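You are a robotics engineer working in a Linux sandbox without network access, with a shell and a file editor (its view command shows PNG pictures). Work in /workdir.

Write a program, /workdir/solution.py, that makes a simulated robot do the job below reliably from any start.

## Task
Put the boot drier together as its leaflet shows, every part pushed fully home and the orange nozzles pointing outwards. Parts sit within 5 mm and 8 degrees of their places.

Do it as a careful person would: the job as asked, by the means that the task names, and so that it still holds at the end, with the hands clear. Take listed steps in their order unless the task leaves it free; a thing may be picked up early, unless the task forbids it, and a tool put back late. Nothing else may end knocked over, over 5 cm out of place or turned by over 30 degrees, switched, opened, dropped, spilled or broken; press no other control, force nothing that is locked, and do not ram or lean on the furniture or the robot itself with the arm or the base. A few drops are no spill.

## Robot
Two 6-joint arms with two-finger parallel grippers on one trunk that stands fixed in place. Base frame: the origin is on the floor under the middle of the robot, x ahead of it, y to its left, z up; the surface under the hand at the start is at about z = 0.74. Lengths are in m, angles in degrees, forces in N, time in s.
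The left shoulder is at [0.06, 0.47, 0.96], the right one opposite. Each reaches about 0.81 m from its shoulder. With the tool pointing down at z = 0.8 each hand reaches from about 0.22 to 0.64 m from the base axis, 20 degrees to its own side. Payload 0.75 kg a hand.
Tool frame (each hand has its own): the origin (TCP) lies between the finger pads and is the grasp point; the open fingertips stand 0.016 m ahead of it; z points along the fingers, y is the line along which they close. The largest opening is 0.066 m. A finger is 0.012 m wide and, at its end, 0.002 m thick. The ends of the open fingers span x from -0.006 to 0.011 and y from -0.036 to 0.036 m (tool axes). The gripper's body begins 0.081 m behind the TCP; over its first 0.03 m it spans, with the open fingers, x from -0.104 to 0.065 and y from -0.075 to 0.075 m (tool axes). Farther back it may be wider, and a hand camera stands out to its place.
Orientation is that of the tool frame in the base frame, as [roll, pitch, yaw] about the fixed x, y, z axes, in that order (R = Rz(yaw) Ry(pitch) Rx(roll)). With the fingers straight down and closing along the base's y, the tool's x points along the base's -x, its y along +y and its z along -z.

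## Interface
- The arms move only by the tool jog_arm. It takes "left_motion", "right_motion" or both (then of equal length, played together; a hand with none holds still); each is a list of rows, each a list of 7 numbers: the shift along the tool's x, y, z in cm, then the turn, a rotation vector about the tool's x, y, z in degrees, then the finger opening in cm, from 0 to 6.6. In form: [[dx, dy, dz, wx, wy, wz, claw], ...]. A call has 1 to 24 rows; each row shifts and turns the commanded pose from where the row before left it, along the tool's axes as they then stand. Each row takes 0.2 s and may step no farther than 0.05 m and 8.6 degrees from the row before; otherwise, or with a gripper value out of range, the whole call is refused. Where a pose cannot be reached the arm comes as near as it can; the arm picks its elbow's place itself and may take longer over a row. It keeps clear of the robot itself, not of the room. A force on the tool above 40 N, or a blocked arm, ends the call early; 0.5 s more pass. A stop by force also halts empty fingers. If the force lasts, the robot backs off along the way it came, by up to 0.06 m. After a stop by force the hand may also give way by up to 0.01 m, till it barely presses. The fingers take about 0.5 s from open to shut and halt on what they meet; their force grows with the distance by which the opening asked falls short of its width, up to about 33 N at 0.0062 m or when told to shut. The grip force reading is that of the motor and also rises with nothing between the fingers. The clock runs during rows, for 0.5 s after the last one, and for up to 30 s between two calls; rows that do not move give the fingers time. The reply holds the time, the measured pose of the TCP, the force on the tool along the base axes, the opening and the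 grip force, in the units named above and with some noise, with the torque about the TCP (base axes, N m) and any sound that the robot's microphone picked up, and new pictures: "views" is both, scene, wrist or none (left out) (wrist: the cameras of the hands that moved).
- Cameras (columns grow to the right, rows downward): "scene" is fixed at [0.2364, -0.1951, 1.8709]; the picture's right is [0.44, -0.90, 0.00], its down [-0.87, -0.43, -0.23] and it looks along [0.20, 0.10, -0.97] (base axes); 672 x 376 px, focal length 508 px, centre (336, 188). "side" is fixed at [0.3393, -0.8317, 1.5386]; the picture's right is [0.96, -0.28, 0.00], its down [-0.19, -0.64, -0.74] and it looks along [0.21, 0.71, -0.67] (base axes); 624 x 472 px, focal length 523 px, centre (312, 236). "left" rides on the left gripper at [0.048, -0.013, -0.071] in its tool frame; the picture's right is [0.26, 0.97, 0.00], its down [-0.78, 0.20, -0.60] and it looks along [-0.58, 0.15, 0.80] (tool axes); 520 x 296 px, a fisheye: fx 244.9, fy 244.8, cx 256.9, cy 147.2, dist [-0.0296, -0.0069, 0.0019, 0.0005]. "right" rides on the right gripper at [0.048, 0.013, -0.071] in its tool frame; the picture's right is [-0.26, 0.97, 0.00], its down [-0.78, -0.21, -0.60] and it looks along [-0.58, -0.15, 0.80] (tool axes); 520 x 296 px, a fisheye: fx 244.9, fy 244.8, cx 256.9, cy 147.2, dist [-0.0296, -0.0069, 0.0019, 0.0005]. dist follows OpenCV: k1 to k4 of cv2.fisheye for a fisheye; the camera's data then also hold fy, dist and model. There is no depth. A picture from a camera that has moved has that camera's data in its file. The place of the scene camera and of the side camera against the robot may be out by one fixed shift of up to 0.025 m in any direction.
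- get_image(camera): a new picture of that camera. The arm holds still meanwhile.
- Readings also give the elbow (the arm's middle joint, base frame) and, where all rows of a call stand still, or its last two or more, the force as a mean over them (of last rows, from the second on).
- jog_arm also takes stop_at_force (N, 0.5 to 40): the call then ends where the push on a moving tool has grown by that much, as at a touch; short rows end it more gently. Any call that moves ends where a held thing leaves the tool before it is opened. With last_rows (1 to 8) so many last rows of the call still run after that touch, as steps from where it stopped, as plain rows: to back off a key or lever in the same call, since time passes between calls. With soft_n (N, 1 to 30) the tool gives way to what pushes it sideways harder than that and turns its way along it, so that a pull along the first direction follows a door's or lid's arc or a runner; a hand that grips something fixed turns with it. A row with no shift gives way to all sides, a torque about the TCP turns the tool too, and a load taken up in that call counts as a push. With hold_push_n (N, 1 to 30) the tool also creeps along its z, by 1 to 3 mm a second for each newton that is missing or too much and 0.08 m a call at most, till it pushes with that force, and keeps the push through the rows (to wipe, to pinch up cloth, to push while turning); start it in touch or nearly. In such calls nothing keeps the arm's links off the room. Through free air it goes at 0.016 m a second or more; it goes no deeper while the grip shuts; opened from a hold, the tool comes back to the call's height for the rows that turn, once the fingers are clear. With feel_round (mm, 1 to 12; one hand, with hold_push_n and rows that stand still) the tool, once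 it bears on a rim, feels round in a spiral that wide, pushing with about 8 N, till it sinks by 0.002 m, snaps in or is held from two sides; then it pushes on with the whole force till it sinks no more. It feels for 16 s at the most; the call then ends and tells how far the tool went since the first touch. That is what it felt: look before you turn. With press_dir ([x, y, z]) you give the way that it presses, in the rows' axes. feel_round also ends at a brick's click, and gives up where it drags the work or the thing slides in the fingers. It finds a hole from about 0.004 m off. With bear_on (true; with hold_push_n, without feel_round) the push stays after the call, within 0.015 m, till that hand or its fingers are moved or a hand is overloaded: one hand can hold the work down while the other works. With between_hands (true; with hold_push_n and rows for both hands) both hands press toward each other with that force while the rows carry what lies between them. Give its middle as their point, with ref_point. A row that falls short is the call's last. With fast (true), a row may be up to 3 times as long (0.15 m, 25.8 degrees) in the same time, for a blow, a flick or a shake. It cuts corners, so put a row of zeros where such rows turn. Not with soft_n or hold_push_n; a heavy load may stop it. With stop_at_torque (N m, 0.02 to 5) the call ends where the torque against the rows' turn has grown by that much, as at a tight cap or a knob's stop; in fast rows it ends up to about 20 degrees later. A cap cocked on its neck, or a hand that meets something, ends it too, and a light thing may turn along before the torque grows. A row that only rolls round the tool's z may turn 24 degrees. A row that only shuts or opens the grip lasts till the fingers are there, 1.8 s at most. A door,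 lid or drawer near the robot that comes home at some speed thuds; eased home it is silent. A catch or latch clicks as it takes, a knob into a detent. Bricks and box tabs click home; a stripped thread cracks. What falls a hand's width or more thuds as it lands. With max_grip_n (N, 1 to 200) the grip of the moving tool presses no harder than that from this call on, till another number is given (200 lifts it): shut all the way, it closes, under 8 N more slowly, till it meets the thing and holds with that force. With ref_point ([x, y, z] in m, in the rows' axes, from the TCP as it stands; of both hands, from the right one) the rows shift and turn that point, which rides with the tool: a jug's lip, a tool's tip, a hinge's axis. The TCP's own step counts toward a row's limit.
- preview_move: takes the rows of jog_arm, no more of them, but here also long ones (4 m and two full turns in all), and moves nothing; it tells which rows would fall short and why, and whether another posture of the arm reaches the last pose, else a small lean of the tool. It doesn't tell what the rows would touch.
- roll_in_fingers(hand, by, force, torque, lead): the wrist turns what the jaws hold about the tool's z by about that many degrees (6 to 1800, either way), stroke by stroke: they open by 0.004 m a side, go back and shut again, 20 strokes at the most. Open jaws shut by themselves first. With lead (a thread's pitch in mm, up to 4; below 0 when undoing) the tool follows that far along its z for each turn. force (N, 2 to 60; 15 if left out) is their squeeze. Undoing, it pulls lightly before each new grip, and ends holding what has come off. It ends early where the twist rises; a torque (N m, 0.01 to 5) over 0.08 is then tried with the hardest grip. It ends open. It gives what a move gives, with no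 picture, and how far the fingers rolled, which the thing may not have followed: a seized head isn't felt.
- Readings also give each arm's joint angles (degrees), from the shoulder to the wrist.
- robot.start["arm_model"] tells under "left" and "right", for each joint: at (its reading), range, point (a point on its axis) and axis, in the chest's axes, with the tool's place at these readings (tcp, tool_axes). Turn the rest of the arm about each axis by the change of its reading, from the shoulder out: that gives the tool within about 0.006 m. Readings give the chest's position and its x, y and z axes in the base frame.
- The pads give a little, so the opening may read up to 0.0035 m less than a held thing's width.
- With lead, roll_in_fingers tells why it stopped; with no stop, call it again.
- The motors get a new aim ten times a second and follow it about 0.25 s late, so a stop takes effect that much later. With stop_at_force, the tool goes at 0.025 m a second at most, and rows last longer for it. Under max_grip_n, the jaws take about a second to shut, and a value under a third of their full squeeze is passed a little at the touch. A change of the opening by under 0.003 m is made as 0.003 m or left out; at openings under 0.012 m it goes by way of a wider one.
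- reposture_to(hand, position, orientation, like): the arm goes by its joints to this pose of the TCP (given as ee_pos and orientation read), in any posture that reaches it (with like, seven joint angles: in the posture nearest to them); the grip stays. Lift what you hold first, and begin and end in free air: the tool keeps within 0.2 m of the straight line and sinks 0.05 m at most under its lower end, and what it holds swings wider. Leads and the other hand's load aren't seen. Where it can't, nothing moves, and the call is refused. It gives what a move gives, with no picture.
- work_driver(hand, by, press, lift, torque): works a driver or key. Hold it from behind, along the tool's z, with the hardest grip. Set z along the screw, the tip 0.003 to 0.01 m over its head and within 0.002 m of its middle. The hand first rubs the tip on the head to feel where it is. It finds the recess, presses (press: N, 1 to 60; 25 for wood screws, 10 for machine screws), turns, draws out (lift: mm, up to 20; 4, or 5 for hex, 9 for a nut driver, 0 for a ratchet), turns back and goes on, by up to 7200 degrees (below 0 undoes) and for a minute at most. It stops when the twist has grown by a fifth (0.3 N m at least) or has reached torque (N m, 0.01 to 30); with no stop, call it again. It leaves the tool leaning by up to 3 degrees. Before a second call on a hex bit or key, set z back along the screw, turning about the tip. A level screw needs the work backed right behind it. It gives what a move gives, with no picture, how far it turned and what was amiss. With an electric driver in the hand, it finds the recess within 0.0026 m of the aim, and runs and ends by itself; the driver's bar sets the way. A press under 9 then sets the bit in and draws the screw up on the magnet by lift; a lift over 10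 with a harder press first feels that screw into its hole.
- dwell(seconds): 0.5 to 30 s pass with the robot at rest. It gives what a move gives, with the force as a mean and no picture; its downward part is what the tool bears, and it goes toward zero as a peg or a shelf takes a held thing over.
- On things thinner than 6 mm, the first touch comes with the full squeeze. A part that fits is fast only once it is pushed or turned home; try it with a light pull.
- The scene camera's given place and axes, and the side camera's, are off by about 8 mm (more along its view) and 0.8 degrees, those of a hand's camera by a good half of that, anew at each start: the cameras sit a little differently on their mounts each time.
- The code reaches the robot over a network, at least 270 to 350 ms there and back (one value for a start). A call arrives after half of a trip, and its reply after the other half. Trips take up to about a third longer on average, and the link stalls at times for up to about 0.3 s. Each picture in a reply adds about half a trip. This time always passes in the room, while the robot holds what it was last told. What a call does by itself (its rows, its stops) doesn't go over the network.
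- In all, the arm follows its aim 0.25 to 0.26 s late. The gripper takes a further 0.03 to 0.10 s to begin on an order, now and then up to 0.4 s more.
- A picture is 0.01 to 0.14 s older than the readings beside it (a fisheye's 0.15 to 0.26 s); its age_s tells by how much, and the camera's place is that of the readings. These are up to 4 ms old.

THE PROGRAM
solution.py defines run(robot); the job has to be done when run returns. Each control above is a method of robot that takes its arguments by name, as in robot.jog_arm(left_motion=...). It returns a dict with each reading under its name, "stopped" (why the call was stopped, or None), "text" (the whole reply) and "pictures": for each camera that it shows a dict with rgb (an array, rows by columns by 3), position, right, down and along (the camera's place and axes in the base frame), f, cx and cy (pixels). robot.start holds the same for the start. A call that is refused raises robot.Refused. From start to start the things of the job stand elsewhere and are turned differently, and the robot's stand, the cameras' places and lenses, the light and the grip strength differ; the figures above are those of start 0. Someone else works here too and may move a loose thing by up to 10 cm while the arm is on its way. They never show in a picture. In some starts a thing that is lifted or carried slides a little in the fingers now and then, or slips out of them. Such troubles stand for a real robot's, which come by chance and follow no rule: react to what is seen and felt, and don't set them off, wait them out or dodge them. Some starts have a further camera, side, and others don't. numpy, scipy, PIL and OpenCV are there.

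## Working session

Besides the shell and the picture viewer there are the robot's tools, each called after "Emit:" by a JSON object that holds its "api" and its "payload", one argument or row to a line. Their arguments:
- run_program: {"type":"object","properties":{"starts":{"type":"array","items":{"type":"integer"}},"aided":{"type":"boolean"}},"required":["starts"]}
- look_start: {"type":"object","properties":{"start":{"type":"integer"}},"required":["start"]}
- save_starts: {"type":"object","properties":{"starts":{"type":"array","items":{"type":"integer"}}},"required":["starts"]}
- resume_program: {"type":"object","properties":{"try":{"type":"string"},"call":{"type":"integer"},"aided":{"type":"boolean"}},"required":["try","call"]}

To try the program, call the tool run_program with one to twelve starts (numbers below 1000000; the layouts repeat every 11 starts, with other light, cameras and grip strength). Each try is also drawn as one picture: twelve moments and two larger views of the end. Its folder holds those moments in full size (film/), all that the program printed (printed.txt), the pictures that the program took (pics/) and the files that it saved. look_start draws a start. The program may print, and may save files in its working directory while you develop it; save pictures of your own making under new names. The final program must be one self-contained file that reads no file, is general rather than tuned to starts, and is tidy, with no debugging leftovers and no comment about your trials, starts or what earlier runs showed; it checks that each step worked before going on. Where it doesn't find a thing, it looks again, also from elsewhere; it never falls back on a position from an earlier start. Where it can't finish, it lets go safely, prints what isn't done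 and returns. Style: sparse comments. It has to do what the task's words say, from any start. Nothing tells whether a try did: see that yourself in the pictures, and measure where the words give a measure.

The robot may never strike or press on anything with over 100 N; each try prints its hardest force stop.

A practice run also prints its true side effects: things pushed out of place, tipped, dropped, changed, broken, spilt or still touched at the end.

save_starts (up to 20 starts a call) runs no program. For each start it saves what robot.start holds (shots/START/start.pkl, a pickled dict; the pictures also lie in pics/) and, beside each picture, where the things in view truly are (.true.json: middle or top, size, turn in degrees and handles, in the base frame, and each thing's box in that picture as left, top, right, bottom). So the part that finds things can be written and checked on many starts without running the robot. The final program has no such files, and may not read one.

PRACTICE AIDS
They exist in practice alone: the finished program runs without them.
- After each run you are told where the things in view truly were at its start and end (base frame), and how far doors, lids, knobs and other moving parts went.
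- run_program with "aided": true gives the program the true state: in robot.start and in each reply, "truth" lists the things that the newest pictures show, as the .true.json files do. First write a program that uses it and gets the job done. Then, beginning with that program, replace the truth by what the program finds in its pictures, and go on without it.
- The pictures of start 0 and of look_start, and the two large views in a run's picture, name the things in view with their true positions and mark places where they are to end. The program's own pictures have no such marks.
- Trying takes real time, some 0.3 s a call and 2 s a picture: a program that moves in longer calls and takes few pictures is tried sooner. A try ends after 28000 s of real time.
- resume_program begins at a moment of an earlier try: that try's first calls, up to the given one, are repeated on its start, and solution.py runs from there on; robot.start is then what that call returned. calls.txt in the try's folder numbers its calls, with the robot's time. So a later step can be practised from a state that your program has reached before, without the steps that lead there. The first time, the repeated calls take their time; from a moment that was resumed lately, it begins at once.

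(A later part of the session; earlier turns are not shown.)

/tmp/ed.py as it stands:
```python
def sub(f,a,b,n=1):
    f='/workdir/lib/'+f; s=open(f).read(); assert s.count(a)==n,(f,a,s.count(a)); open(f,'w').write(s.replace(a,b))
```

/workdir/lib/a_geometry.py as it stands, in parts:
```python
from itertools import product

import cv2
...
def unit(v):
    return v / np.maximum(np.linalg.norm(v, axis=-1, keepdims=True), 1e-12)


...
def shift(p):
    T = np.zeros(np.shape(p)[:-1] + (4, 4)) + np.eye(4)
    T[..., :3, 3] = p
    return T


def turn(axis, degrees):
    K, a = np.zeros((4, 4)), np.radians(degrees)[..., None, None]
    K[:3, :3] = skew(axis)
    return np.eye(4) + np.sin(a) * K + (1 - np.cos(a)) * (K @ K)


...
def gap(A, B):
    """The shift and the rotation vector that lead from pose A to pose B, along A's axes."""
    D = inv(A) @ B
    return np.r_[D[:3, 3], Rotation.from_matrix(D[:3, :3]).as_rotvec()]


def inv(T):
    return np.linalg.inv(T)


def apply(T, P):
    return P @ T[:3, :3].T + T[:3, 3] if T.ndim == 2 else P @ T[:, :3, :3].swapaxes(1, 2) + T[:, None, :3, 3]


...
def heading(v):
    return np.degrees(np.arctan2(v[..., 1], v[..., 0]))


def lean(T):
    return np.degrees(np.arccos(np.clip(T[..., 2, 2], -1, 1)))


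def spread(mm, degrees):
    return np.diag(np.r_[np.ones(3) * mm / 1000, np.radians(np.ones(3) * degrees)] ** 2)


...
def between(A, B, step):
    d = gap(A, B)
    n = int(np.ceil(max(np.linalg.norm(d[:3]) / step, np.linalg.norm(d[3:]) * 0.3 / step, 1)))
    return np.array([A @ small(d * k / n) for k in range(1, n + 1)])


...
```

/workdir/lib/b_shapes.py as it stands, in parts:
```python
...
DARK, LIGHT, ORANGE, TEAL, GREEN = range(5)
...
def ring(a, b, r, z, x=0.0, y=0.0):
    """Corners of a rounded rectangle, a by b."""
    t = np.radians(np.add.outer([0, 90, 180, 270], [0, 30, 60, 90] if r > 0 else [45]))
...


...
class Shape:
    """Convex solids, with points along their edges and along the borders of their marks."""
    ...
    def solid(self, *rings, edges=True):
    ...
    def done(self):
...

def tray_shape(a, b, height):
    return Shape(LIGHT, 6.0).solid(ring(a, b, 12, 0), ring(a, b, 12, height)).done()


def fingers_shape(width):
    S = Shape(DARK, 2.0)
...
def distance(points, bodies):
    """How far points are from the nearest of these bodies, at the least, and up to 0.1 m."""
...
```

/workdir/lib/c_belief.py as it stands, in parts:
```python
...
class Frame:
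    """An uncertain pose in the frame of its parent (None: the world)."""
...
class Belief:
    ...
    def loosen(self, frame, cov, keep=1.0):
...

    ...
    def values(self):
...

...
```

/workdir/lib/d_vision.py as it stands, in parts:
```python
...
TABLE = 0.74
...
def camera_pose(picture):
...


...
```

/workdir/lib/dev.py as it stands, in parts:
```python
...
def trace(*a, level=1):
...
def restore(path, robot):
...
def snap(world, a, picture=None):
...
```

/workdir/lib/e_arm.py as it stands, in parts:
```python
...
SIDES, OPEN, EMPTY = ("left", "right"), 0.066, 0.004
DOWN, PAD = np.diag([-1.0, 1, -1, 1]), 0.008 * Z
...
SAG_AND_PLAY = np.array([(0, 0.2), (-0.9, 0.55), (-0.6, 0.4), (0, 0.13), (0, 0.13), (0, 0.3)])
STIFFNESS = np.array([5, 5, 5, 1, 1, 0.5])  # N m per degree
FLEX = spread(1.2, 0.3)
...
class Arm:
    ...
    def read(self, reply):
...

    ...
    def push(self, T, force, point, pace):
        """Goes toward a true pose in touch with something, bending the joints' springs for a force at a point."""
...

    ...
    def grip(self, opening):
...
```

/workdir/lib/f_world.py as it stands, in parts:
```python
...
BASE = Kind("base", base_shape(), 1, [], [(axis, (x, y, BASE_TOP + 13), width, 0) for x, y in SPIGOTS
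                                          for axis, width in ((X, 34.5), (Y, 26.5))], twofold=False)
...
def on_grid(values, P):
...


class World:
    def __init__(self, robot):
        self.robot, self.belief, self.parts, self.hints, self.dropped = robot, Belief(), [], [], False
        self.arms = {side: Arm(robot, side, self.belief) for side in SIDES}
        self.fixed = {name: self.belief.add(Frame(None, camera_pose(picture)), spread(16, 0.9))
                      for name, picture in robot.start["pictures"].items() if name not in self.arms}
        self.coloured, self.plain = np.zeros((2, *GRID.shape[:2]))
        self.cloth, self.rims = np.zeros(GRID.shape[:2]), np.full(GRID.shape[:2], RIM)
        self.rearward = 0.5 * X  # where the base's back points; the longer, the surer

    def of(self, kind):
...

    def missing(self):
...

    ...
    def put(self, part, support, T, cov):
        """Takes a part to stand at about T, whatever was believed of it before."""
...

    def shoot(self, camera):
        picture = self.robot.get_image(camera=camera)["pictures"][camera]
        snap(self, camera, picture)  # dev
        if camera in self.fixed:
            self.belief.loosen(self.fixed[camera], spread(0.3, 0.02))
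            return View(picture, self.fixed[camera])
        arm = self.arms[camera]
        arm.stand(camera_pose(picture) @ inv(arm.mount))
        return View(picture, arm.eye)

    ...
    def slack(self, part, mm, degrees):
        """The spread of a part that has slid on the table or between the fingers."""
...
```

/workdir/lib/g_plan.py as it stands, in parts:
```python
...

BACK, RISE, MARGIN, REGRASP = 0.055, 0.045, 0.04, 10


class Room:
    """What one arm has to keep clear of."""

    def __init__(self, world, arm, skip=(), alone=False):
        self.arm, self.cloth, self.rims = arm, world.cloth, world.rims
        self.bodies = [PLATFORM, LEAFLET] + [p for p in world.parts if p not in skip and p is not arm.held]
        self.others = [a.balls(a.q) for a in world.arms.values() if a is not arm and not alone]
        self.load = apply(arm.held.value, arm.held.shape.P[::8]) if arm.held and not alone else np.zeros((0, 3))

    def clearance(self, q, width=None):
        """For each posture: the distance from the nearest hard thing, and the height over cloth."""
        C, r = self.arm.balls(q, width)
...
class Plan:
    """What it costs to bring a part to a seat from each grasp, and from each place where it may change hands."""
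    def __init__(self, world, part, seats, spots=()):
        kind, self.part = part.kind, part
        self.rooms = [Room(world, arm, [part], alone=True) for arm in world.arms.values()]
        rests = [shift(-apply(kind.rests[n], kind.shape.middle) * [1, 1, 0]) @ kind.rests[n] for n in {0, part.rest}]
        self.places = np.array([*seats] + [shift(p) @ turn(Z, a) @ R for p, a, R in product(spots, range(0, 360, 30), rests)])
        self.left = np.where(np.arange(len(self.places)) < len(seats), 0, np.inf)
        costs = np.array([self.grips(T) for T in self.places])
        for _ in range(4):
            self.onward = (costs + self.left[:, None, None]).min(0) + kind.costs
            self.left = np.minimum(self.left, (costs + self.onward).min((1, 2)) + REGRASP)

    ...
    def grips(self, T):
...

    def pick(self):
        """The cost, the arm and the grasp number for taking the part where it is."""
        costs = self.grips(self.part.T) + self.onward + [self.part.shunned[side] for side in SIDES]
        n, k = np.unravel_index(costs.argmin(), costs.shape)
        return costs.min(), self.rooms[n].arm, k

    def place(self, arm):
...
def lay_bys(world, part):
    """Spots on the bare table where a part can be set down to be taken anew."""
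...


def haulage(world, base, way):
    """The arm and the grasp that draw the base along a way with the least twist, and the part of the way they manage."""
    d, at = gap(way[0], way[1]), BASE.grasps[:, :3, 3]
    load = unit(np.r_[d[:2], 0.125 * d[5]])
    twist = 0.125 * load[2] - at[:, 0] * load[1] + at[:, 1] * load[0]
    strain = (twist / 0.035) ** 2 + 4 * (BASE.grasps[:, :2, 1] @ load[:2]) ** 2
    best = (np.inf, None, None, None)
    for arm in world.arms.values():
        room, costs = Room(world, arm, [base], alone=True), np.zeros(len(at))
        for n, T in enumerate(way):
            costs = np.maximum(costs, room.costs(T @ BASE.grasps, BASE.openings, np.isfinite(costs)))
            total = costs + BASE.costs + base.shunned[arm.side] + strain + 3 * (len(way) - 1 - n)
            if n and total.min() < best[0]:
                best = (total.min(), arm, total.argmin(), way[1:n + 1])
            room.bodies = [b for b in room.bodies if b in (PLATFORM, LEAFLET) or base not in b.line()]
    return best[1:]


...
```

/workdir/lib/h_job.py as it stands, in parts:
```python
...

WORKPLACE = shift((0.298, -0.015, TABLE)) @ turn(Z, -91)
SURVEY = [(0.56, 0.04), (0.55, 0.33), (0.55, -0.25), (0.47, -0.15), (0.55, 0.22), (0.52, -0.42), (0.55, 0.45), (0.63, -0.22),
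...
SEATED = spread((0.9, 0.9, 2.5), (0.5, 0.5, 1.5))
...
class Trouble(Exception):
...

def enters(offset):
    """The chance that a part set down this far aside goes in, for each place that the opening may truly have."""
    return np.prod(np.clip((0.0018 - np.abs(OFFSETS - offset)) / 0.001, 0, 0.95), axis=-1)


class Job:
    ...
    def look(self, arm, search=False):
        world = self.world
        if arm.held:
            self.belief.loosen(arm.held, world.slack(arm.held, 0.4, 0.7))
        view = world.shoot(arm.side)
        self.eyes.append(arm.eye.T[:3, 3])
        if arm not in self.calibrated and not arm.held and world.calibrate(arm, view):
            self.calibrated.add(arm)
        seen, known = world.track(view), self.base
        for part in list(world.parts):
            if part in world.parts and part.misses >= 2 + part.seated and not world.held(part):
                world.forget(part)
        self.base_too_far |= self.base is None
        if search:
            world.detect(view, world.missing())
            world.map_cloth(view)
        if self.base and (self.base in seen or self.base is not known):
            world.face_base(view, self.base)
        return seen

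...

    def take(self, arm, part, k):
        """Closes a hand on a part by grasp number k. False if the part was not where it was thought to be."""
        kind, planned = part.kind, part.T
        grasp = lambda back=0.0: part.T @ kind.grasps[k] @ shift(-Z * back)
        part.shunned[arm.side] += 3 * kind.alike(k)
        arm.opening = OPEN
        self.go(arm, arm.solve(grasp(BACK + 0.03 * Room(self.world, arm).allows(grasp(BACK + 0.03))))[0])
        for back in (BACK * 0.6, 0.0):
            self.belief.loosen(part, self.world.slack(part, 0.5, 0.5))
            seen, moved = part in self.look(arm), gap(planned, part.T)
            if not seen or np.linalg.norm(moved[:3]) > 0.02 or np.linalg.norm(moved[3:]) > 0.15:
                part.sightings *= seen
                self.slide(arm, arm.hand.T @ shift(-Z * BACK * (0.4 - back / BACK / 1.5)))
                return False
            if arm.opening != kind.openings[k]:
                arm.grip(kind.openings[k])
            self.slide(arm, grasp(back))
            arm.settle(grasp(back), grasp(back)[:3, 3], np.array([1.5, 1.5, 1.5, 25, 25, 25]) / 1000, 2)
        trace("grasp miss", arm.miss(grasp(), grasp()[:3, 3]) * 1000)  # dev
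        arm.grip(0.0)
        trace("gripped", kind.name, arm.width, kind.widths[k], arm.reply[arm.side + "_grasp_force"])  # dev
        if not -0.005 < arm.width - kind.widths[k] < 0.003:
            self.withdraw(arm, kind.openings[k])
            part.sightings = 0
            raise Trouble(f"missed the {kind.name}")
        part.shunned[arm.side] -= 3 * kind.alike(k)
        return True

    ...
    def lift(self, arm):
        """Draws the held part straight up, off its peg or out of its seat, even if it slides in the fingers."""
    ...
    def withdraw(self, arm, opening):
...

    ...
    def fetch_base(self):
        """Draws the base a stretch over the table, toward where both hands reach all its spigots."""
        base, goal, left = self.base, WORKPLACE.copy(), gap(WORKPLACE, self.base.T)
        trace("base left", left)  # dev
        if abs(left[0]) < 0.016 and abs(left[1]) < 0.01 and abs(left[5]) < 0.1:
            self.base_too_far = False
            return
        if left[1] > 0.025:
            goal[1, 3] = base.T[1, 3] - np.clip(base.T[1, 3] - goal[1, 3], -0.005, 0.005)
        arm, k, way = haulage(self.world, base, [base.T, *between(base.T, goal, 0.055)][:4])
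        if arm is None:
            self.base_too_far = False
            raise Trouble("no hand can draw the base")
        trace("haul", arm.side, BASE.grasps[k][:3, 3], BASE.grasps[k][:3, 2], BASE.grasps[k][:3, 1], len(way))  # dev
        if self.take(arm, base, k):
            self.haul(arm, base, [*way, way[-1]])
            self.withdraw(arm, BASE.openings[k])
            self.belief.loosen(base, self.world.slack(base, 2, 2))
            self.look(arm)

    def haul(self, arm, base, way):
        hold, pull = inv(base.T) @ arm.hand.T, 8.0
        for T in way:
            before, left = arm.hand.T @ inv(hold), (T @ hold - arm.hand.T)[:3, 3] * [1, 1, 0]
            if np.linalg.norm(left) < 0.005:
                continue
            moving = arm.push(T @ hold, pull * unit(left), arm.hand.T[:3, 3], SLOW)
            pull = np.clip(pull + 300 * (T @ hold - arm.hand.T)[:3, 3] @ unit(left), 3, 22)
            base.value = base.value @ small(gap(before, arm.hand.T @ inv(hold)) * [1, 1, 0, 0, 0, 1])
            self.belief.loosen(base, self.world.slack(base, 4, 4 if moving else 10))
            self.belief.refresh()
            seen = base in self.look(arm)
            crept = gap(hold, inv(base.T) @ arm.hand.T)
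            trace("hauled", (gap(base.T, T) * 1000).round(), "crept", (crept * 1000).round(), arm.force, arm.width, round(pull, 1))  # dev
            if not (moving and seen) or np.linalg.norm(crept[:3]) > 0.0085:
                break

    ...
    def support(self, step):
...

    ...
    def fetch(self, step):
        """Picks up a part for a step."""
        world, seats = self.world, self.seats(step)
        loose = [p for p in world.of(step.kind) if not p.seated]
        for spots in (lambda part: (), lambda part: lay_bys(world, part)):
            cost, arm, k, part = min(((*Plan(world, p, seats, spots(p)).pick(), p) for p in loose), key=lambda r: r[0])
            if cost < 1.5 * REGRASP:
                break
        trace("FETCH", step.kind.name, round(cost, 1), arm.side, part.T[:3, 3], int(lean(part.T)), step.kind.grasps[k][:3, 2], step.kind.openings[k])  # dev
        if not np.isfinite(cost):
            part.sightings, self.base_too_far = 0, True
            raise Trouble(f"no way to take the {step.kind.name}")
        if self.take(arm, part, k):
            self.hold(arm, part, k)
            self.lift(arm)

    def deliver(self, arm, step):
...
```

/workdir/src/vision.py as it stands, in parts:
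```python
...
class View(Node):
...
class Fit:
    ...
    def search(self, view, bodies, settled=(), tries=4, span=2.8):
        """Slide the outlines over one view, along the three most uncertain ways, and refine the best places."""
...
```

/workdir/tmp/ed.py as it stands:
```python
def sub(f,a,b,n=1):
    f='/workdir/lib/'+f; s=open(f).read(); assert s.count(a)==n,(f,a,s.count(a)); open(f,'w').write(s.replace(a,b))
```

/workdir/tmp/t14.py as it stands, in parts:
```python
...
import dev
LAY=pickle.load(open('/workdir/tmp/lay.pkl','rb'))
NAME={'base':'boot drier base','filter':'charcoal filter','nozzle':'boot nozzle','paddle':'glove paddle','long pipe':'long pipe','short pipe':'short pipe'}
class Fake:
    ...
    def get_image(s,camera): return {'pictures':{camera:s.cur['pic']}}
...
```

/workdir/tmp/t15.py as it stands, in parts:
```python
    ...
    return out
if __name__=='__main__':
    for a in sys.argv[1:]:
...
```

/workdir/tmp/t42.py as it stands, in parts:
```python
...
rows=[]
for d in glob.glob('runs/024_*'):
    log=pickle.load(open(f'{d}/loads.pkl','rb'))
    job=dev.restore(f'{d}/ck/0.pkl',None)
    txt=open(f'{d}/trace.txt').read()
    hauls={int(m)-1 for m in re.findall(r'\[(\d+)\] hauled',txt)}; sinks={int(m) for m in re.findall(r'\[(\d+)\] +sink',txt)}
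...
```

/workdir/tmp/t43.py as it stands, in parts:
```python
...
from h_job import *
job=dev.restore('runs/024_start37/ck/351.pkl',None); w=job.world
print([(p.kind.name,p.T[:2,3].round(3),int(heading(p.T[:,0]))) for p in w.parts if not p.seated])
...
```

```bash
cd /workdir && cat lib/d_vision.py
```

```text
from c_belief import *

# ---------------------------------------------------------------- pictures

MIX = np.array([[-1 / 3] * 3, [1 / 3] * 3, [1, -0.3, -0.7], [-1, 0.6, 0.4], [-0.6, 1, -0.4]], np.float32)
TABLE = 0.74
MODEL_ERROR = spread(0.2, 0.2)


def camera_pose(picture):
    axes = np.array([picture["right"], picture["down"], picture["along"]]).T
    return pose(Rotation.from_matrix(axes).as_matrix(), picture["position"])


class View:
    def __init__(self, picture, eye):
        self.eye, self.maps = eye, {}
        self.rgb = cv2.GaussianBlur(np.asarray(picture["rgb"], np.float32), (0, 0), 0.6)
        self.size = np.array(self.rgb.shape[1::-1])
        self.f = np.array([picture["f"], picture.get("fy", picture["f"])])
        self.c = np.array([picture["cx"], picture["cy"]]) - 0.5
        self.dist = picture["dist"] if picture.get("model") == "fisheye" else None

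    def bend(self, t):
        return t * (1 + sum(k * t ** (2 * i + 2) for i, k in enumerate(self.dist)))

    def project(self, points):
        P = (points - self.eye.T[:3, 3]) @ self.eye.T[:3, :3]
        if self.dist is None:
            return P[..., :2] / np.maximum(P[..., 2:], 1e-3) * self.f + self.c
        r = np.maximum(np.hypot(P[..., :1], P[..., 1:2]), 1e-9)
        return P[..., :2] / r * self.bend(np.minimum(np.arctan2(r, P[..., 2:]), 1.5)) * self.f + self.c

    def rays(self, U):
        p = (U - self.c) / self.f
        if self.dist is None:
            return unit(np.c_[p, np.ones(len(p))]) @ self.eye.T[:3, :3].T
        r = np.maximum(np.linalg.norm(p, axis=1), 1e-9)
        t = r.copy()
        for _ in range(6):
            t += r - self.bend(t)
        return np.c_[p / r[:, None] * np.sin(t)[:, None], np.cos(t)] @ self.eye.T[:3, :3].T

    def inside(self, U):
        ok = np.all((U > 4) & (U < self.size - 5), axis=-1)
        return ok if self.dist is None else ok & (np.linalg.norm((U - self.c) / self.f, axis=-1) < 1.0)

    def slopes(self, T, P):
        """Pixels of a body's points, and how they change along the body's axes."""
        U = self.project(apply(T, P + np.eye(4, 3, -1)[:, None] * 1e-5))
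        return U[0], np.moveaxis(U[1:] - U[0], 0, -1) / 1e-5

    def colours(self, U):
        U = U.astype(np.float32)
        return cv2.remap(self.rgb, U[..., 0], U[..., 1], cv2.INTER_CUBIC, borderMode=cv2.BORDER_REPLICATE)

    def lookup(self, image, U, *layer):
        p = np.clip(U + 0.5, 0, self.size - 1).astype(int)
        return image[(*layer, p[..., 1], p[..., 0])]

    def response(self, tone):
        """For 16 directions: how well an edge of this tone near each pixel agrees with that direction."""
        if tone not in self.maps:
            F = cv2.GaussianBlur(self.rgb, (0, 0), 0.7) @ MIX[tone]
            level = cv2.blur(self.rgb.mean(2), (5, 5)) + 30
            gx, gy = (-cv2.Sobel(F, cv2.CV_32F, i, 1 - i) / 8 / level for i in (1, 0))
            g = np.hypot(gx, gy) + 1e-6
            power, gx, gy = g * g / (g * g + 0.035 ** 2), gx / g, gy / g
            M = np.zeros((16, *g.shape), np.float32)
            for k, a in enumerate(np.arange(16) * np.pi / 8):
                agree = np.clip((gx * float(np.cos(a)) + gy * float(np.sin(a)) - 0.8) * 6, 0, 1)
                M[k, 1:-1, 1:-1] = cv2.GaussianBlur(agree * power, (0, 0), 1.0)[1:-1, 1:-1]
            self.maps[tone] = M
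        return self.maps[tone]

    def likeness(self, tone):
        """How well each pixel's colour suits a tone; the tone None stands for any strong colour."""
        if "tones" not in self.maps:
            ramp = lambda v, a, b: np.clip((v - a) / (b - a), 0, 1)
            U = self.project(np.stack(np.meshgrid(np.arange(0.25, 0.7, 0.01), np.arange(-0.6, 0.6, 0.01), TABLE), -1))
            table = np.r_[self.lookup(self.rgb, U[self.inside(U)]).mean(1), 130.0]
            level = self.rgb.mean(2) / np.median(table[table > 0.6 * np.percentile(table, 70)])
            grey = np.median(np.vstack([self.rgb[(level > 0.15) & (level < 0.55)], [[50.0] * 3]]), 0) + 5
            C = self.rgb * (grey.mean() / grey)
            r, g, b = C = np.moveaxis(C / (C.sum(2, keepdims=True) + 20), -1, 0)
            plain, yellow = ramp(np.ptp(C, axis=0), 0.16, 0.10), (g - b) * (0.6 - 0.3 * ramp(self.rgb[..., 0], 225, 245))
            self.maps["tones"] = [ramp(level, 0.7, 0.52) * plain, ramp(level, 1.15, 1.35) * plain,
                                  ramp(r - g, 0.06, 0.11) * ramp(r - b, 0.13, 0.2) * ramp(r - g - yellow, -0.01, 0.02),
                                  ramp(np.minimum(g, b + 0.02) - r, 0.09, 0.14), ramp(g - np.maximum(r, b), 0.04, 0.08), 1 - plain]
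        return self.maps["tones"][-1 if tone is None else tone]


def sector(n):
    return np.round(heading(n) / 22.5).astype(int) % 16


def rim(view, body):
    """The edge points of a body that face the camera: indices, pixels, outward normals and weights."""
    S = body.shape
    look = unit(apply(inv(body.T), view.eye.T[:3, 3]) - S.P)
    f1, f2 = (look * S.N1).sum(1), (look * S.N2).sum(1)
    i = np.flatnonzero(np.where(S.flat, f1 > 0.3, f1 * f2 < 0) & (S.P[:, 2] > body.hidden_below))
    U, J = view.slopes(body.T, S.P[i])
    t = np.einsum("nij,nj->ni", J, S.D[i])
    n = unit(t)[:, ::-1] * [1, -1]
    n *= np.sign(np.einsum("nij,nj,ni->n", J, S.out[i], n))[:, None]
    return i, U, n, np.minimum(np.linalg.norm(t, axis=1) * S.length[i] / 3, 1.5)


def outline(view, body, others=()):
    """Those of them that should show in the picture."""
    found = rim(view, body)
    i, U, n, w = (a[view.inside(found[1])] for a in found)
    S, eye = body.shape, view.eye.T[:3, 3]
    rays = view.rays(np.vstack([U - 0.5 * n, U + n, U + 3 * n]))
    far, who, tone = (a.reshape(3, -1) for a in cast(eye, rays, [body] + [b for b in others if b is not body]))
    dist = np.linalg.norm(apply(body.T, S.P[i]) - eye, axis=1)
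    seen = (who[0] == 0) & (far[0] > dist - 0.004) & (far[1] > dist - 0.006) & ((far[2] > dist - 0.006) | (who[2] == 0))
    keep = seen & (S.flat[i] | np.all((who[1:] != 0) & (tone[1:] != S.tones[i]), axis=0))
    return i[keep], U[keep], n[keep], w[keep]


def silhouette(view, body, border):
    """A stamp that averages inside a body's picture, less a border round it, and its corner from the body's middle."""
    S = body.shape
    U = np.clip(view.project(apply(body.T, S.V)) - view.project(apply(body.T, S.middle)), -250, 250)
    corner = np.floor(U.min(0)).astype(int) - border
    inner = np.zeros((np.ceil(U.max(0)).astype(int) - corner + border + 1)[::-1], np.float32)
    for V in np.split((U - corner) * 16, np.cumsum([len(c) for c in S.corners])[:-1]):
        cv2.fillConvexPoly(inner, cv2.convexHull(V.astype(np.int32)), 1.0, shift=4)
    outer = cv2.dilate(inner, np.ones((2 * border + 1,) * 2)) - inner
    return inner / inner.sum() - 0.7 * outer / outer.sum(), corner


def edges_near(view, U, n, tones, reach):
    """Up to three edges of the right tone along each normal: offsets and strengths."""
    s = np.arange(-reach - 1.5, reach + 2, 1.0)
    line, side = U[:, None] + s[None, :, None] * n[:, None], n[:, None, ::-1] * [1, -1]
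    C = (view.colours(line - side) + view.colours(line) + view.colours(line + side)) / 3
    F, level = np.einsum("nsc,nc->ns", C, MIX[tones]), C.mean(2)
    g = F[:, :-1] - F[:, 1:]
    a, b, c = g[:, :-2], g[:, 1:-1], g[:, 2:]
    contrast = np.where((b > a) & (b >= c) & (b > 0), b / ((level[:, 1:-2] + level[:, 2:-1]) / 2 + 30), 0)
    at = s[1:-2] + 0.5 + np.clip(0.5 * (a - c) / np.minimum(a - 2 * b + c, -1e-6), -0.5, 0.5)
    best = np.argsort(-contrast, axis=1)[:, :3]
    contrast = np.take_along_axis(contrast, best, 1)
    return np.take_along_axis(at, best, 1), contrast ** 3 / (contrast ** 3 + 0.04 ** 3)


class Fit:
    """Moves the belief until the bodies' outlines lie on the picture's edges; ends with keep()."""

    def __init__(self, belief, view, bodies, others):
        self.belief, self.view, self.bodies, self.others = belief, view, bodies, others
        G = np.vstack([belief.rates(view.eye, b) for b in bodies])
        root = np.linalg.cholesky(G @ belief.P @ G.T + np.eye(len(G)) * 1e-12)
        self.gain = np.linalg.solve(root, G @ belief.P).T
        self.root = dict(zip(bodies, np.split(root, len(bodies))))
        self.start, self.z = belief.values(), np.zeros(len(G))
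        self.terms, self.hits, self.shown = {}, dict.fromkeys(bodies, 0.0), dict.fromkeys(bodies, 0.0)

    def go(self, z):
        self.z = z
        self.belief.correct(self.start, self.gain @ z)

    def solve(self, terms):
        H, g = np.eye(len(self.z)), self.z.copy()
        for body, (Hb, gb) in terms.items():
            H, g = H + self.root[body].T @ Hb @ self.root[body], g + self.root[body].T @ gb
        self.go(self.z - np.linalg.solve(H, g))
        return H

    def refine(self, widths):
        for width in widths:
            found, self.terms = {}, {}
            for body in self.bodies:
                i, U, n, w = outline(self.view, body, self.others)
                self.hits[body], self.shown[body] = 0.0, w.sum()
                if len(i):
                    at, power = edges_near(self.view, U, n, body.shape.tones[i], int(np.ceil(2.5 * width + 1)))
                    found[body] = body.shape.P[i], n, w, (U * n).sum(1)[:, None] + at, power
            for _ in range(3):
                for body, (P, n, w, at, power) in found.items():
                    U, J = self.view.slopes(body.T, P)
                    r = (U * n).sum(1)[:, None] - at
                    like = power * np.exp(-0.5 * (r / width) ** 2)
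                    share = like / (like.sum(1, keepdims=True) + 0.15) * w[:, None] / (2 * width) ** 2
                    g = np.einsum("ni,nij->nj", n, J)
                    J = np.c_[g, np.cross(P, g)]
                    self.terms[body] = J.T @ (J * share.sum(1)[:, None]), J.T @ (share * r).sum(1)
                    self.hits[body] = w @ (power * np.exp(-0.5 * r ** 2)).max(1)
                last = self.z
                self.solve(self.terms)
        self.go(last)
        self.evidence = sum(self.hits.values()) - 0.35 * sum(self.shown.values()) - 0.5 * self.z @ self.z
        return self

    def search(self, tries=3, span=3.0):
        """Slides the outlines along the three most uncertain ways and refines the best places."""
        found = []
        for body in self.bodies:
            i, U, n, w = outline(self.view, body, self.others)
            P = body.shape.P[i]
            J = self.view.slopes(body.T, P)[1]
            found.append((U, np.concatenate([J, np.cross(P[:, None], J)], -1) @ self.root[body], n, w, body.shape.tones[i]))
        U, A, N, W, tones = map(np.concatenate, zip(*found))
        if W.sum() < 5:
            return self.refine([1.0])
        pick = np.searchsorted(np.cumsum(W), (np.arange(160) + 0.5) / 160 * W.sum())
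        _, size, ways = np.linalg.svd(A[pick].reshape(320, -1) / np.sqrt(160), full_matrices=False)
        size, ways = size[:3], ways[:3]
        step = max(1.5, (np.prod(2 * span * size + 1.5) / 40000) ** (1 / 3))
        grid = np.stack(np.meshgrid(*[np.arange(-int(span * s / step), int(span * s / step) + 1) * step / s for s in size]), -1)
        grid = grid[(grid * grid).sum(-1) <= span ** 2]
        score = -0.64 * (grid * grid).sum(1)
        for k in pick:
            score += self.view.lookup(self.view.response(tones[k])[sector(N[k])], U[k] + grid @ (A[k] @ ways.T).T)
        results = []
        for attempt in range(2 * tries):
            if attempt % 2 == 0:
                z = grid[np.argmax(score)]
                score[np.linalg.norm((grid - z) * size, axis=1) < 4] = -np.inf
            self.go(z @ ways)
            self.refine((6.0, 4.0, 2.5, 1.5, 0.8) if attempt % 2 else (2.0, 1.3, 0.8))
            results.append((self.evidence, self.z, self.terms, dict(self.hits), dict(self.shown)))
            if sum(self.hits.values()) > 0.72 * sum(self.shown.values()) or (attempt % 2 and not np.isfinite(score.max())):
                break
        self.evidence, z, self.terms, self.hits, self.shown = max(results, key=lambda r: r[0])
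        self.go(z)
        return self

    def quality(self, body):
        return self.hits[body] / (self.shown[body] + 2)

    def keep(self, bodies=()):
        """Takes in what was measured of these bodies, and forgets the rest."""
        terms = {}
        for body in bodies:
            H, g = self.terms[body]
            damp = np.linalg.inv(np.eye(6) + H @ MODEL_ERROR)
            terms[body] = damp @ H, damp @ g
        H = self.solve(terms)
        P = self.belief.P - self.gain @ (np.eye(len(H)) - np.linalg.inv(H)) @ self.gain.T
        self.belief.P = (P + P.T) / 2
```

```bash
cd /workdir && cat > tmp/e1.py <<'E'
import sys; sys.path[:0]=['/workdir/tmp']
from ed import sub
sub('e_arm.py','STIFFNESS = np.array([5, 5, 5, 1, 1, 0.5])','STIFFNESS = np.array([1.2, 5, 5, 1, 1, 0.5])')
sub('b_shapes.py','''def tray_shape(a, b, height):
    return Shape(LIGHT, 6.0).solid(ring(a, b, 12, 0), ring(a, b, 12, height)).done()


''','')
sub('f_world.py','''        self.fixed = {name: self.belief.add(Frame(None, camera_pose(picture)), spread(16, 0.9))
                      for name, picture in robot.start["pictures"].items() if name not in self.arms}
''','')
sub('f_world.py','''    def shoot(self, camera):
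        picture = self.robot.get_image(camera=camera)["pictures"][camera]
        snap(self, camera, picture)  # dev
        if camera in self.fixed:
            self.belief.loosen(self.fixed[camera], spread(0.3, 0.02))
            return View(picture, self.fixed[camera])
        arm = self.arms[camera]
''','''    def shoot(self, arm):
        picture = self.robot.get_image(camera=arm.side)["pictures"][arm.side]
        snap(self, arm.side, picture)  # dev
''')
sub('h_job.py','world.shoot(arm.side)','world.shoot(arm)')
sub('a_geometry.py','from itertools import product\n','from collections import namedtuple\nfrom itertools import product\n')
sub('g_plan.py','''BACK, RISE, MARGIN, REGRASP = 0.055, 0.045, 0.04, 10

''','''BACK, RISE, MARGIN, REGRASP = 0.055, 0.045, 0.04, 10
Pick = namedtuple("Pick", "cost arm part grasp angle", defaults=(np.inf, None, None, None, 0))


def cheapest(picks):
    return min(picks, key=lambda pick: pick.cost, default=Pick())


def askew(G, degrees):
    """Grasps turned about the upright through their pads: the part swings in as the fingers shut."""
    pad = shift((G @ shift(PAD))[..., :3, 3])
    return pad @ turn(Z, degrees) @ inv(pad) @ G

''')
sub('g_plan.py','''        kind, self.part = part.kind, part
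''','''        kind, self.world, self.part = part.kind, world, part
''')
sub('g_plan.py','''    def pick(self):
        """The cost, the arm and the grasp number for taking the part where it is."""
        costs = self.grips(self.part.T) + self.onward + [self.part.shunned[side] for side in SIDES]
        n, k = np.unravel_index(costs.argmin(), costs.shape)
        return costs.min(), self.rooms[n].arm, k
''','''    def pick(self, angles=(0,)):
        """The best way to take the part where it is, with the hand askew by one of these angles."""
        part, picks = self.part, []
        for (room, onward), angle in product(zip(self.rooms, self.onward), angles):
            G = askew(part.T @ part.kind.grasps, angle)
            if angle:
                costs = Room(self.world, room.arm, alone=True).costs(G, OPEN) + REGRASP / 2 + abs(angle) / 10
            else:
                costs = room.costs(G, part.kind.openings)
            costs += onward + part.shunned[room.arm.side]
            picks.append(Pick(costs.min(), room.arm, part, costs.argmin(), angle))
        return cheapest(picks)
''')
sub('g_plan.py','''    """The arm and the grasp that draw the base along a way with the least twist, and the part of the way they manage."""''',
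'''    """The hold that draws the base along a way with the least twist, and the part of the way that it manages."""''')
sub('g_plan.py','''    best = (np.inf, None, None, None)
    for arm in world.arms.values():
        room, costs = Room(world, arm, [base], alone=True), np.zeros(len(at))
''','''    best, stretch = Pick(), []
    for arm in world.arms.values():
        room, costs = Room(world, arm, [base], alone=True), np.zeros(len(at))
        shove = np.maximum(unit(at[:, :2] - apply(inv(way[0]), arm.chain.shoulder)[:2]) @ load[:2], 0)
''')
sub('g_plan.py','''            total = costs + BASE.costs + base.shunned[arm.side] + strain + 3 * (len(way) - 1 - n)
            if n and total.min() < best[0]:
                best = (total.min(), arm, total.argmin(), way[1:n + 1])
''','''            total = costs + BASE.costs + base.shunned[arm.side] + strain + 5 * shove + 3 * (len(way) - 1 - n)
            if n and total.min() < best.cost:
                best, stretch = Pick(total.min(), arm, base, total.argmin()), way[1:n + 1]
''')
sub('g_plan.py','    return best[1:]\n','    return best, stretch\n')

sub('h_job.py','''    def take(self, arm, part, k):
        """Closes a hand on a part by grasp number k. False if the part was not where it was thought to be."""
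        kind, planned = part.kind, part.T
        grasp = lambda back=0.0: part.T @ kind.grasps[k] @ shift(-Z * back)
''','''    def take(self, pick):
        """Closes a hand on a part. False if the part was not where it was thought to be."""
        _, arm, part, k, angle = pick
        kind, planned, opening = part.kind, part.T, OPEN if angle else part.kind.openings[k]
        grasp = lambda back=0.0: askew(part.T @ kind.grasps[k], angle) @ shift(-Z * back)
''')
sub('h_job.py','''            if arm.opening != kind.openings[k]:
                arm.grip(kind.openings[k])
''','''            if arm.opening != opening:
                arm.grip(opening)
''')
sub('h_job.py','''            self.withdraw(arm, kind.openings[k])
            part.sightings = 0
            raise Trouble(f"missed the {kind.name}")
''','''            self.withdraw(arm, opening)
            part.sightings = 0
            raise Trouble(f"missed the {kind.name}")
        if angle:
            self.world.put(part, None, grasp() @ inv(kind.grasps[k]), spread(4, 5))
''')
sub('h_job.py','''        """Draws the base a stretch over the table, toward where both hands reach all its spigots."""
        base, goal, left = self.base, WORKPLACE.copy(), gap(WORKPLACE, self.base.T)
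''','''        """Draws the base a stretch over the table: first in, past the trays, then aside to where both hands reach it."""
        base, left = self.base, gap(WORKPLACE, self.base.T)
''')
sub('h_job.py','''        if left[1] > 0.025:
            goal[1, 3] = base.T[1, 3] - np.clip(base.T[1, 3] - goal[1, 3], -0.005, 0.005)
        arm, k, way = haulage(self.world, base, [base.T, *between(base.T, goal, 0.055)][:4])
        if arm is None:
            self.base_too_far = False
            raise Trouble("no hand can draw the base")
        trace("haul", arm.side, BASE.grasps[k][:3, 3], BASE.grasps[k][:3, 2], BASE.grasps[k][:3, 1], len(way))  # dev
        if self.take(arm, base, k):
            self.haul(arm, base, [*way, way[-1]])
            self.withdraw(arm, BASE.openings[k])
            self.belief.loosen(base, self.world.slack(base, 2, 2))
            self.look(arm)

    def haul(self, arm, base, way):
        hold, pull = inv(base.T) @ arm.hand.T, 8.0
''','''        aside = overhang(base.T) < 0.012
        goal = WORKPLACE if aside else WORKPLACE @ shift((left[0] - np.clip(left[0], -0.005, 0.005), -0.005, 0))
        pick, way = haulage(self.world, base, [base.T, *between(base.T, goal, 0.045 if aside else 0.055)][:4])
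        if not way:
            self.base_too_far = False
            raise Trouble("no hand can draw the base")
        trace("haul", pick.arm.side, aside, round(pick.cost, 1), *BASE.grasps[pick.grasp][:3, :0:-1].T, len(way))  # dev
        if self.take(pick):
            self.haul(pick.arm, base, [*way, way[-1]], 0.018 if aside else np.inf)
            self.withdraw(pick.arm, BASE.openings[pick.grasp])
            self.belief.loosen(base, self.world.slack(base, 2, 2))
            self.look(pick.arm)

    def haul(self, arm, base, way, leeway):
        hold, pull = inv(base.T) @ arm.hand.T, 10.0
''')
sub('h_job.py','''arm.push(T @ hold, pull * unit(left), arm''','''arm.push(T @ hold, pull * unit(left) + 3 * Z, arm''')
sub('h_job.py','''            if not (moving and seen) or np.linalg.norm(crept[:3]) > 0.0085:''','''            if not (moving and seen) or np.linalg.norm(crept[:3]) > 0.0085 or overhang(base.T) > leeway:''')
sub('h_job.py','''def enters(offset):''','''def overhang(T):
    """How much nearer to the trays than at the workplace the base is, with the corner that leads on the way there."""
    left = gap(WORKPLACE, T)
    return left[1] + max(-0.12 * left[5] * np.sign(left[0]), -0.008)


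def enters(offset):''')
sub('h_job.py','''        """Picks up a part for a step."""
        world, seats = self.world, self.seats(step)
        loose = [p for p in world.of(step.kind) if not p.seated]
        for spots in (lambda part: (), lambda part: lay_bys(world, part)):
            cost, arm, k, part = min(((*Plan(world, p, seats, spots(p)).pick(), p) for p in loose), key=lambda r: r[0])
            if cost < 1.5 * REGRASP:
                break
        trace("FETCH", step.kind.name, round(cost, 1), arm.side, part.T[:3, 3], int(lean(part.T)), step.kind.grasps[k][:3, 2], step.kind.openings[k])  # dev
        if not np.isfinite(cost):
            part.sightings, self.base_too_far = 0, True
            raise Trouble(f"no way to take the {step.kind.name}")
        if self.take(arm, part, k):
            self.hold(arm, part, k)
            self.lift(arm)
''','''        """Picks up a part for a step; failing that, one that stands in its way."""
        world, seats = self.world, self.seats(step)
        loose = [p for p in world.of(step.kind) if not p.seated]
        pick = cheapest(Plan(world, p, seats).pick() for p in loose)
        if pick.cost > 1.5 * REGRASP:
            pick = cheapest(Plan(world, p, seats, lay_bys(world, p)).pick(range(-36, 37, 12)) for p in loose)
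        if not np.isfinite(pick.cost):
            pick, self.patience = cheapest(clear_away(world, p) for p in loose), self.patience - 1
        if not np.isfinite(pick.cost):
            loose[0].sightings, self.base_too_far = 0, True
            raise Trouble(f"no way to take the {step.kind.name}")
        trace("FETCH", pick.part.kind.name, round(pick.cost, 1), pick.arm.side, pick.part.T[:3, 3], int(lean(pick.part.T)), pick.part.kind.grasps[pick.grasp][:3, 2], pick.part.kind.openings[pick.grasp], "askew", pick.angle)  # dev
        if self.take(pick):
            self.hold(pick.arm, pick.part, pick.grasp)
            self.lift(pick.arm)
''')
sub('g_plan.py','''def haulage(world''','''def clear_away(world, part):
    """The best way to take one of the loose parts that hem a part in."""
    near = [p for p in world.parts if p.parent is None and p.kind is not BASE and 0 < np.linalg.norm((p.T - part.T)[:2, 3]) < 0.14]
    return cheapest(Plan(world, p, shift((lay_bys(world, p) - p.T[:3, 3]) * [1, 1, 0]) @ p.T).pick() for p in near)


def haulage(world''')
E
python tmp/e1.py && cat > tmp/t44.py <<'E'
import sys; sys.path[:0]=['/workdir/lib']
import dev,time,re,glob
from h_job import *
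def first_ck(d):
    n=re.search(r'\[(\d+)\] FETCH',open(f'{d}/trace.txt').read()).group(1); return f'{d}/ck/{n}.pkl'
def dry(job,verbose=False):
    w=job.world; out=[]
    for step in job.steps:
        for n in range(3):
            seats=job.seats(step); loose=[p for p in w.of(step.kind) if not p.seated]; tag=''
            pick=cheapest(Plan(w,p,seats).pick() for p in loose)
            if pick.cost>1.5*REGRASP:
                c=pick.cost; pick=cheapest(Plan(w,p,seats,lay_bys(w,p)).pick(range(-36,37,12)) for p in loose); tag=f'(was {c:.0f} a{pick.angle})'
            if np.isfinite(pick.cost): break
            o=cheapest(clear_away(w,p) for p in loose)
            if not np.isfinite(o.cost): break
            out.append('clear '+o.part.kind.name); s=lay_bys(w,o.part); s=s[np.argmin(np.linalg.norm(s[:,:2]-[0.3,np.sign(o.part.T[1,3])*0.36],axis=1))]
            w.put(o.part,None,shift((s-o.part.T[:3,3])*[1,1,0])@o.part.T,SEATED)
        part=pick.part or loose[0]
        out.append(f"{pick.cost:.0f}{pick.arm.side[0]}{tag}"+(f'FAIL{part.T[:2,3].round(3)}{heading(part.T[:,0]):.0f}' if not np.isfinite(pick.cost) else ''))
        part.seated,step.part=True,part; w.put(part,job.support(step),seats[0],SEATED)
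    return out
if __name__=='__main__':
  for d in ('runs/024_start37','runs/024_start35'):
    for x,y in ((0.275,-0.015),(0.283,-0.015),(0.291,-0.015),(0.298,-0.015),(0.308,-0.015),(0.32,-0.015),(0.29,0.02),(0.29,-0.05)):
        job=dev.restore(first_ck(d),None); job.world.put(job.base,None,shift((x,y,TABLE))@turn(Z,-91),SEATED)
        t=time.time(); 
        if job.world.missing(): job.steps=job.steps[:7]
        print(d[-2:],x,y,*dry(job),f'{time.time()-t:.0f}s',flush=True)
E
OMP_NUM_THREADS=1 python tmp/t44.py
```

```text
37 0.275 -0.015 9r 0l 0l 1r 0r 2l 0l 2s
37 0.283 -0.015 9r 0l 0l 1r 0r 2l 0l 2s
37 0.291 -0.015 9r 0l 0l 1r 0r 2l 0l 2s
37 0.298 -0.015 9r 0l 0l 1r 0r 2l 0l 2s
37 0.308 -0.015 8r 0l 0l 1r 0r 2l 0l 2s
37 0.32 -0.015 8r 0l 0l 1r 0r 2l 0l 1s
37 0.29 0.02 11r 0l 0l 1r 0r 2l 0l 2s
37 0.29 -0.05 8r 0l 0l 1r 0r 6l 0l 1s
35 0.275 -0.015 3r 0l 0l 0r 0r 1l 0l 2r 3r 2s
35 0.283 -0.015 3r 0l 0l 0r 0r 1l 0l 2r 3r 2s
35 0.291 -0.015 3r 0l 0l 0r 0r 1l 0l 2r 3r 2s
35 0.298 -0.015 3r 0l 0l 0r 0r 1l 0l 2r 3r 2s
35 0.308 -0.015 3r 0l 0l 0r 0r 1l 0l 2r 3r 2s
35 0.32 -0.015 3r 0l 0l 0r 0r 1l 0l 2r 3r 2s
35 0.29 0.02 3r 0l 0l 0r 0r 1l 0l 2r 3r 3s
35 0.29 -0.05 3r 0l 0l 0r 0r 5l 0l 2r 3r 3s
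```

```bash
cd /workdir && sed -i 's/WORKPLACE = shift((0.298, -0.015/WORKPLACE = shift((0.293, -0.015/' lib/h_job.py && cat > tmp/t45.py <<'E'
import sys; sys.path[:0]=['/workdir/lib','/workdir/tmp']
from t44 import *
rng=np.random.default_rng(int(sys.argv[1])); t0=time.time(); n=bad=0
if sys.argv[1]=='0':
    job=dev.restore('runs/024_start37/ck/351.pkl',None); job.steps=[s for s in job.steps if not s.part]; print(dry(job))
ds=[d for d in sorted(glob.glob('runs/024_*'))]
while time.time()-t0<330:
    d=rng.choice(ds); job=dev.restore(first_ck(d) if d[-2:]!='37' else d+'/ck/76.pkl',None); w=job.world
    w.put(job.base,None,WORKPLACE,SEATED)
    p=rng.choice([p for p in w.parts if p.kind is not BASE]); a=rng.uniform(0,7)
    T=shift(rng.uniform(0.04,0.1)*np.array([np.cos(a),np.sin(a),0]))@p.T@turn(Z,rng.uniform(-40,40))
    P=apply(T,p.shape.P)
    if distance(P,[o for o in w.parts if o is not p]).min()<0.012 or P[:,0].max()>0.69 or on_grid(w.cloth,P).max()>0: continue
    w.put(p,None,T,SEATED); out=dry(job); n+=1
    if any('was' in o or 'clear' in o for o in out): print(d[-2:],p.kind.name,T[:2,3].round(2),int(heading(T[:,0])),*[o for o in out if len(o)>4],flush=True)
print(n)
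E
(OMP_NUM_THREADS=1 python tmp/t45.py 0 > tmp/o0.txt 2>&1 &  OMP_NUM_THREADS=1 python tmp/t45.py 1 > tmp/o1.txt 2>&1; wait); cat tmp/o0.txt tmp/o1.txt
```

```text
['20r(was inf a-12)', '1l', '0l', '2r', '3r']
39 nozzle [ 0.56 -0.05] -83 12r(was inf a-12)
35 nozzle [ 0.6  -0.15] -63 26r(was inf a36)
36 filter [ 0.65 -0.07] 122 24r(was inf a12)
46 nozzle [ 0.62 -0.2 ] -70 17r(was inf a-24)
39 nozzle [ 0.63 -0.03] -117 14r(was inf a-12)
38 nozzle [ 0.61 -0.21] -61 16r(was inf a36)
37 nozzle [ 0.55 -0.05] -72 11l(was inf a12)
46 nozzle [ 0.63 -0.17] -96 11r(was inf a-12)
39 nozzle [ 0.56 -0.18] -169 12r(was inf a0)
39 nozzle [ 0.44 -0.27] -150 11r(was inf a0)
38 nozzle [ 0.6  -0.16] -70 16r(was inf a-24)
46 nozzle [ 0.5  -0.16] -76 11r(was inf a-12)
39 nozzle [0.54 0.  ] -129 11r(was inf a-12)
196
39 nozzle [ 0.61 -0.09] -96 21r(was inf a-24) 12r(was inf a-12)
36 nozzle [ 0.59 -0.19] -8 14r(was inf a36)
39 nozzle [ 0.62 -0.05] -74 infl(was inf a-36)FAIL[ 0.623 -0.051]-74
39 nozzle [ 0.43 -0.2 ] -114 10r(was inf a0)
46 nozzle [ 0.62 -0.18] -59 26r(was inf a36)
37 nozzle [ 0.57 -0.08] -64 clear paddle infl(was inf a-36)FAIL[ 0.57 -0.08]-64
46 nozzle [ 0.58 -0.15] -59 16r(was inf a-24)
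39 nozzle [ 0.53 -0.18] -141 12r(was inf a0)
36 nozzle [ 0.61 -0.08] -52 infl(was inf a-36)FAIL[ 0.651 -0.154]89 infl(was inf a-36)FAIL[ 0.61  -0.079]-53
46 nozzle [ 0.61 -0.18] -66 17r(was inf a-24)
38 nozzle [ 0.5  -0.42] 32 14r(was inf a-24)
36 nozzle [ 0.62 -0.21] -43 10r(was inf a12)
195
```

```bash
cd /workdir && sed -i 's/pick(range(-36, 37, 12))/pick(range(-48, 49, 12))/' lib/h_job.py && sed -i 's/range(-36,37,12)/range(-48,49,12)/' tmp/t44.py && python tmp/ev.py 024 | cut -c1-330 | grep -v "no way to take"
```

```text
024_start35 [505] h h h h h h | 141:fil 2.5 r ok1 z-1.5 | 182:lon 0.0 l ok1 z-0.6 | 221:lon 0.0 l ok1 z-0.4 | 249:noz 0.0 r ok1 z-0.4 | 282:noz 0.1 r ok1 z0.4 | 313:sho 1.3 l ok1 z0. | 349:sho 0.0 l ok1 z0.1 
   381:pad 1.8 r 423:TROUBLE the paddle jammed on its way home 427:Jpad[1,1,-6,12,-28,5] ok1 z-2.1 
   447:pad 3.0 r B ok1 z-0.1 496:CHECK  
024_start36 [574] h h h h 90:forget base [0.308 0.146 0.74 ] 90:FLIP h 105:FSTOP h 121:FSTOP h h h 
   182:fil 8.2 r 229:Jfil[0,0,-2,22,-12,-1] ok1 z-1.5 | 229:lon 0.0 l ok1 z0.3 
   268:lon 0.0 l B B B B ok1 z0.1 | 358:noz 0.9 r ok1 z-0. | 390:noz 1.2 r ok1 z-1.1 | 423:sho 1.4 l ok1 z0.6 | 463:sho 0.0 l ok1 z0.6 | 497:pad 1.7 r ok1 z-0.6 
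   531:pad 2.7 r ok1 z-1. 568:Jfil[-1,0,0,-3,13,10] 568:CHECK  
024_start37 [381] h h h h 88:Jpad[-7,1,0,4,-2,41] 94:forget paddle [ 0.442 -0.124  0.742] 
   94:fil 8.4 r 97:Jnoz[-9,-23,0,4,1,212] 97:Jfil[-16,-3,0,2,-6,225] 97:forget paddle [ 0.544 -0.241  0.742] 
   98:fil 11.4 r B B ok1 z-1.6 
   177:lon 0.0 l 194:forget nozzle [ 0.531 -0.101  0.742] B ok1 z-0.8 
   227:lon 0.0 l B ok1 z-0.6 
   282:noz 10.2 r 293:SET DOWN 10.0 [ 0.28  -0.431  0.74 ] 0.0 90.0 
   306:noz 0.0 r 318:TROUBLE the base is not where it was ok1 z0.6 
024_start38 [566] h h h h h 121:forget base [ 0.315 -0.021  0.739] h h h 
   176:fil 2.7 r 194:Jfil[0,0,-5,-5,-1,-1] ok1 z-1.7 | 216:lon 0.0 l ok1 z-0.1 | 246:lon 0.0 l ok1 z-0.4 
   279:noz 0.0 r 292:TROUBLE the right arm did not get there: stopped in row 7 (right hand): the he 293:forget nozzle [ 0.5   -0.396  0.855] 
   298:noz 2.7 r 315:Jnoz[-3,0,4,2,54,-11] ok1 z0.4 
   342:noz 11.7 r 353:SET DOWN 10.9 [ 0.259 -0.383  0.759] 61.89373017919814 -59.99999999999999 
   368:noz 0.6 r 377:Jnoz[1,0,-1,8,-20,-1] ok1 z-0.9 | 397:sho 1.4 l ok1 z0.2 | 438:sho 0.0 l ok1 z0.5 | 479:pad 1.8 r ok1 z-0.9 
   518:pad 2.8 r 529:Jpad[1,0,-15,2,-16,10] ok1 z-1.4 564:CHECK  566:Jsho[-1,-8,9,-172,18,-8] 
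024_start39 [529] h h h h | 104:fil 5.2 r ok1 z-1.7 
   148:lon 0.0 l B ok1 z-0.3 
   201:lon 0.0 l B B B ok1 z-0.4 
   295:noz 10.1 r 304:SET DOWN 10.0 [ 0.28  -0.431  0.74 ] 0.0 90.0 | 317:noz 0.0 r ok1 z-0.5 | 361:noz 1.2 r ok1 z-0.7 | 389:sho 1.3 l ok1 z-0.1 | 426:sho 0.0 l ok1 z-0.5 | 458:pad 1.9 r ok1 z-2. 
   490:pad 3.0 r ok1 z0.1 526:CHECK  529:Jsho[0,-6,5,-160,-4,-8] 
024_start40 [627] h h h h h 
   109:fil 9.2 r 125:Jfil[-5,0,-21,1,-7,-2] 151:Jfil[1,0,12,-10,12,-1] ok1 z12.2 151:NOT HOME filter False 153:NOT HOME filter True 
   155:fil 2.5 r 186:Jfil[-1,-10,2,-219,23,3] B ok1 z-1.9 
   214:lon 0.0 l B B B ok1 z-0.2 | 308:lon 0.0 l ok1 z0. 
   345:noz 1.5 r 361:Jnoz[-3,0,6,3,28,-9] ok1 z0.9 | 385:noz 4.1 r ok1 z0.4 
   424:sho 1.6 l B ok1 z0.4 | 482:sho 0.0 l ok1 z0.5 
   518:pad 1.8 r B B ok1 z-0.4 
   578:pad 3.0 r ok1 z-0.9 621:CHECK  
024_start44 [464] h h h h | 106:fil 3.2 r ok1 z-1.7 
   148:lon 0.0 l 159:Jlon[0,0,-16,2,-2,1] ok1 z0.3 | 187:lon 0.0 l ok1 z0.1 | 221:noz 2.2 r ok1 z-1.4 | 258:noz 8.7 r ok1 z-1.6 | 295:sho 1.4 l ok1 z0.7 | 338:sho 0.0 l ok1 z0.6 | 370:pad 1.9 r ok1 z-0.9 
   410:pad 2.6 r B ok1 z-0.8 460:CHECK  
024_start46 [549] h h h h h h h h h 
   186:fil 2.5 r 205:Jfil[-1,-2,-3,-36,9,-5] ok1 z-1.7 
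   233:lon 0.0 l 244:Jlon[-1,1,-11,7,7,-3] ok1 z0.1 
   274:lon 0.0 l B ok1 z0. | 322:noz 0.0 r ok1 z-0.8 | 357:noz 0.1 r ok1 z-1.2 | 387:sho 1.4 l ok1 z0.6 
   424:sho 0.0 l 435:Jsho[1,6,-9,99,-6,4] ok1 z0.8 | 460:pad 1.7 r ok1 z-1.4 
   500:pad 3.0 r ok1 z-0.4 544:CHECK  
```

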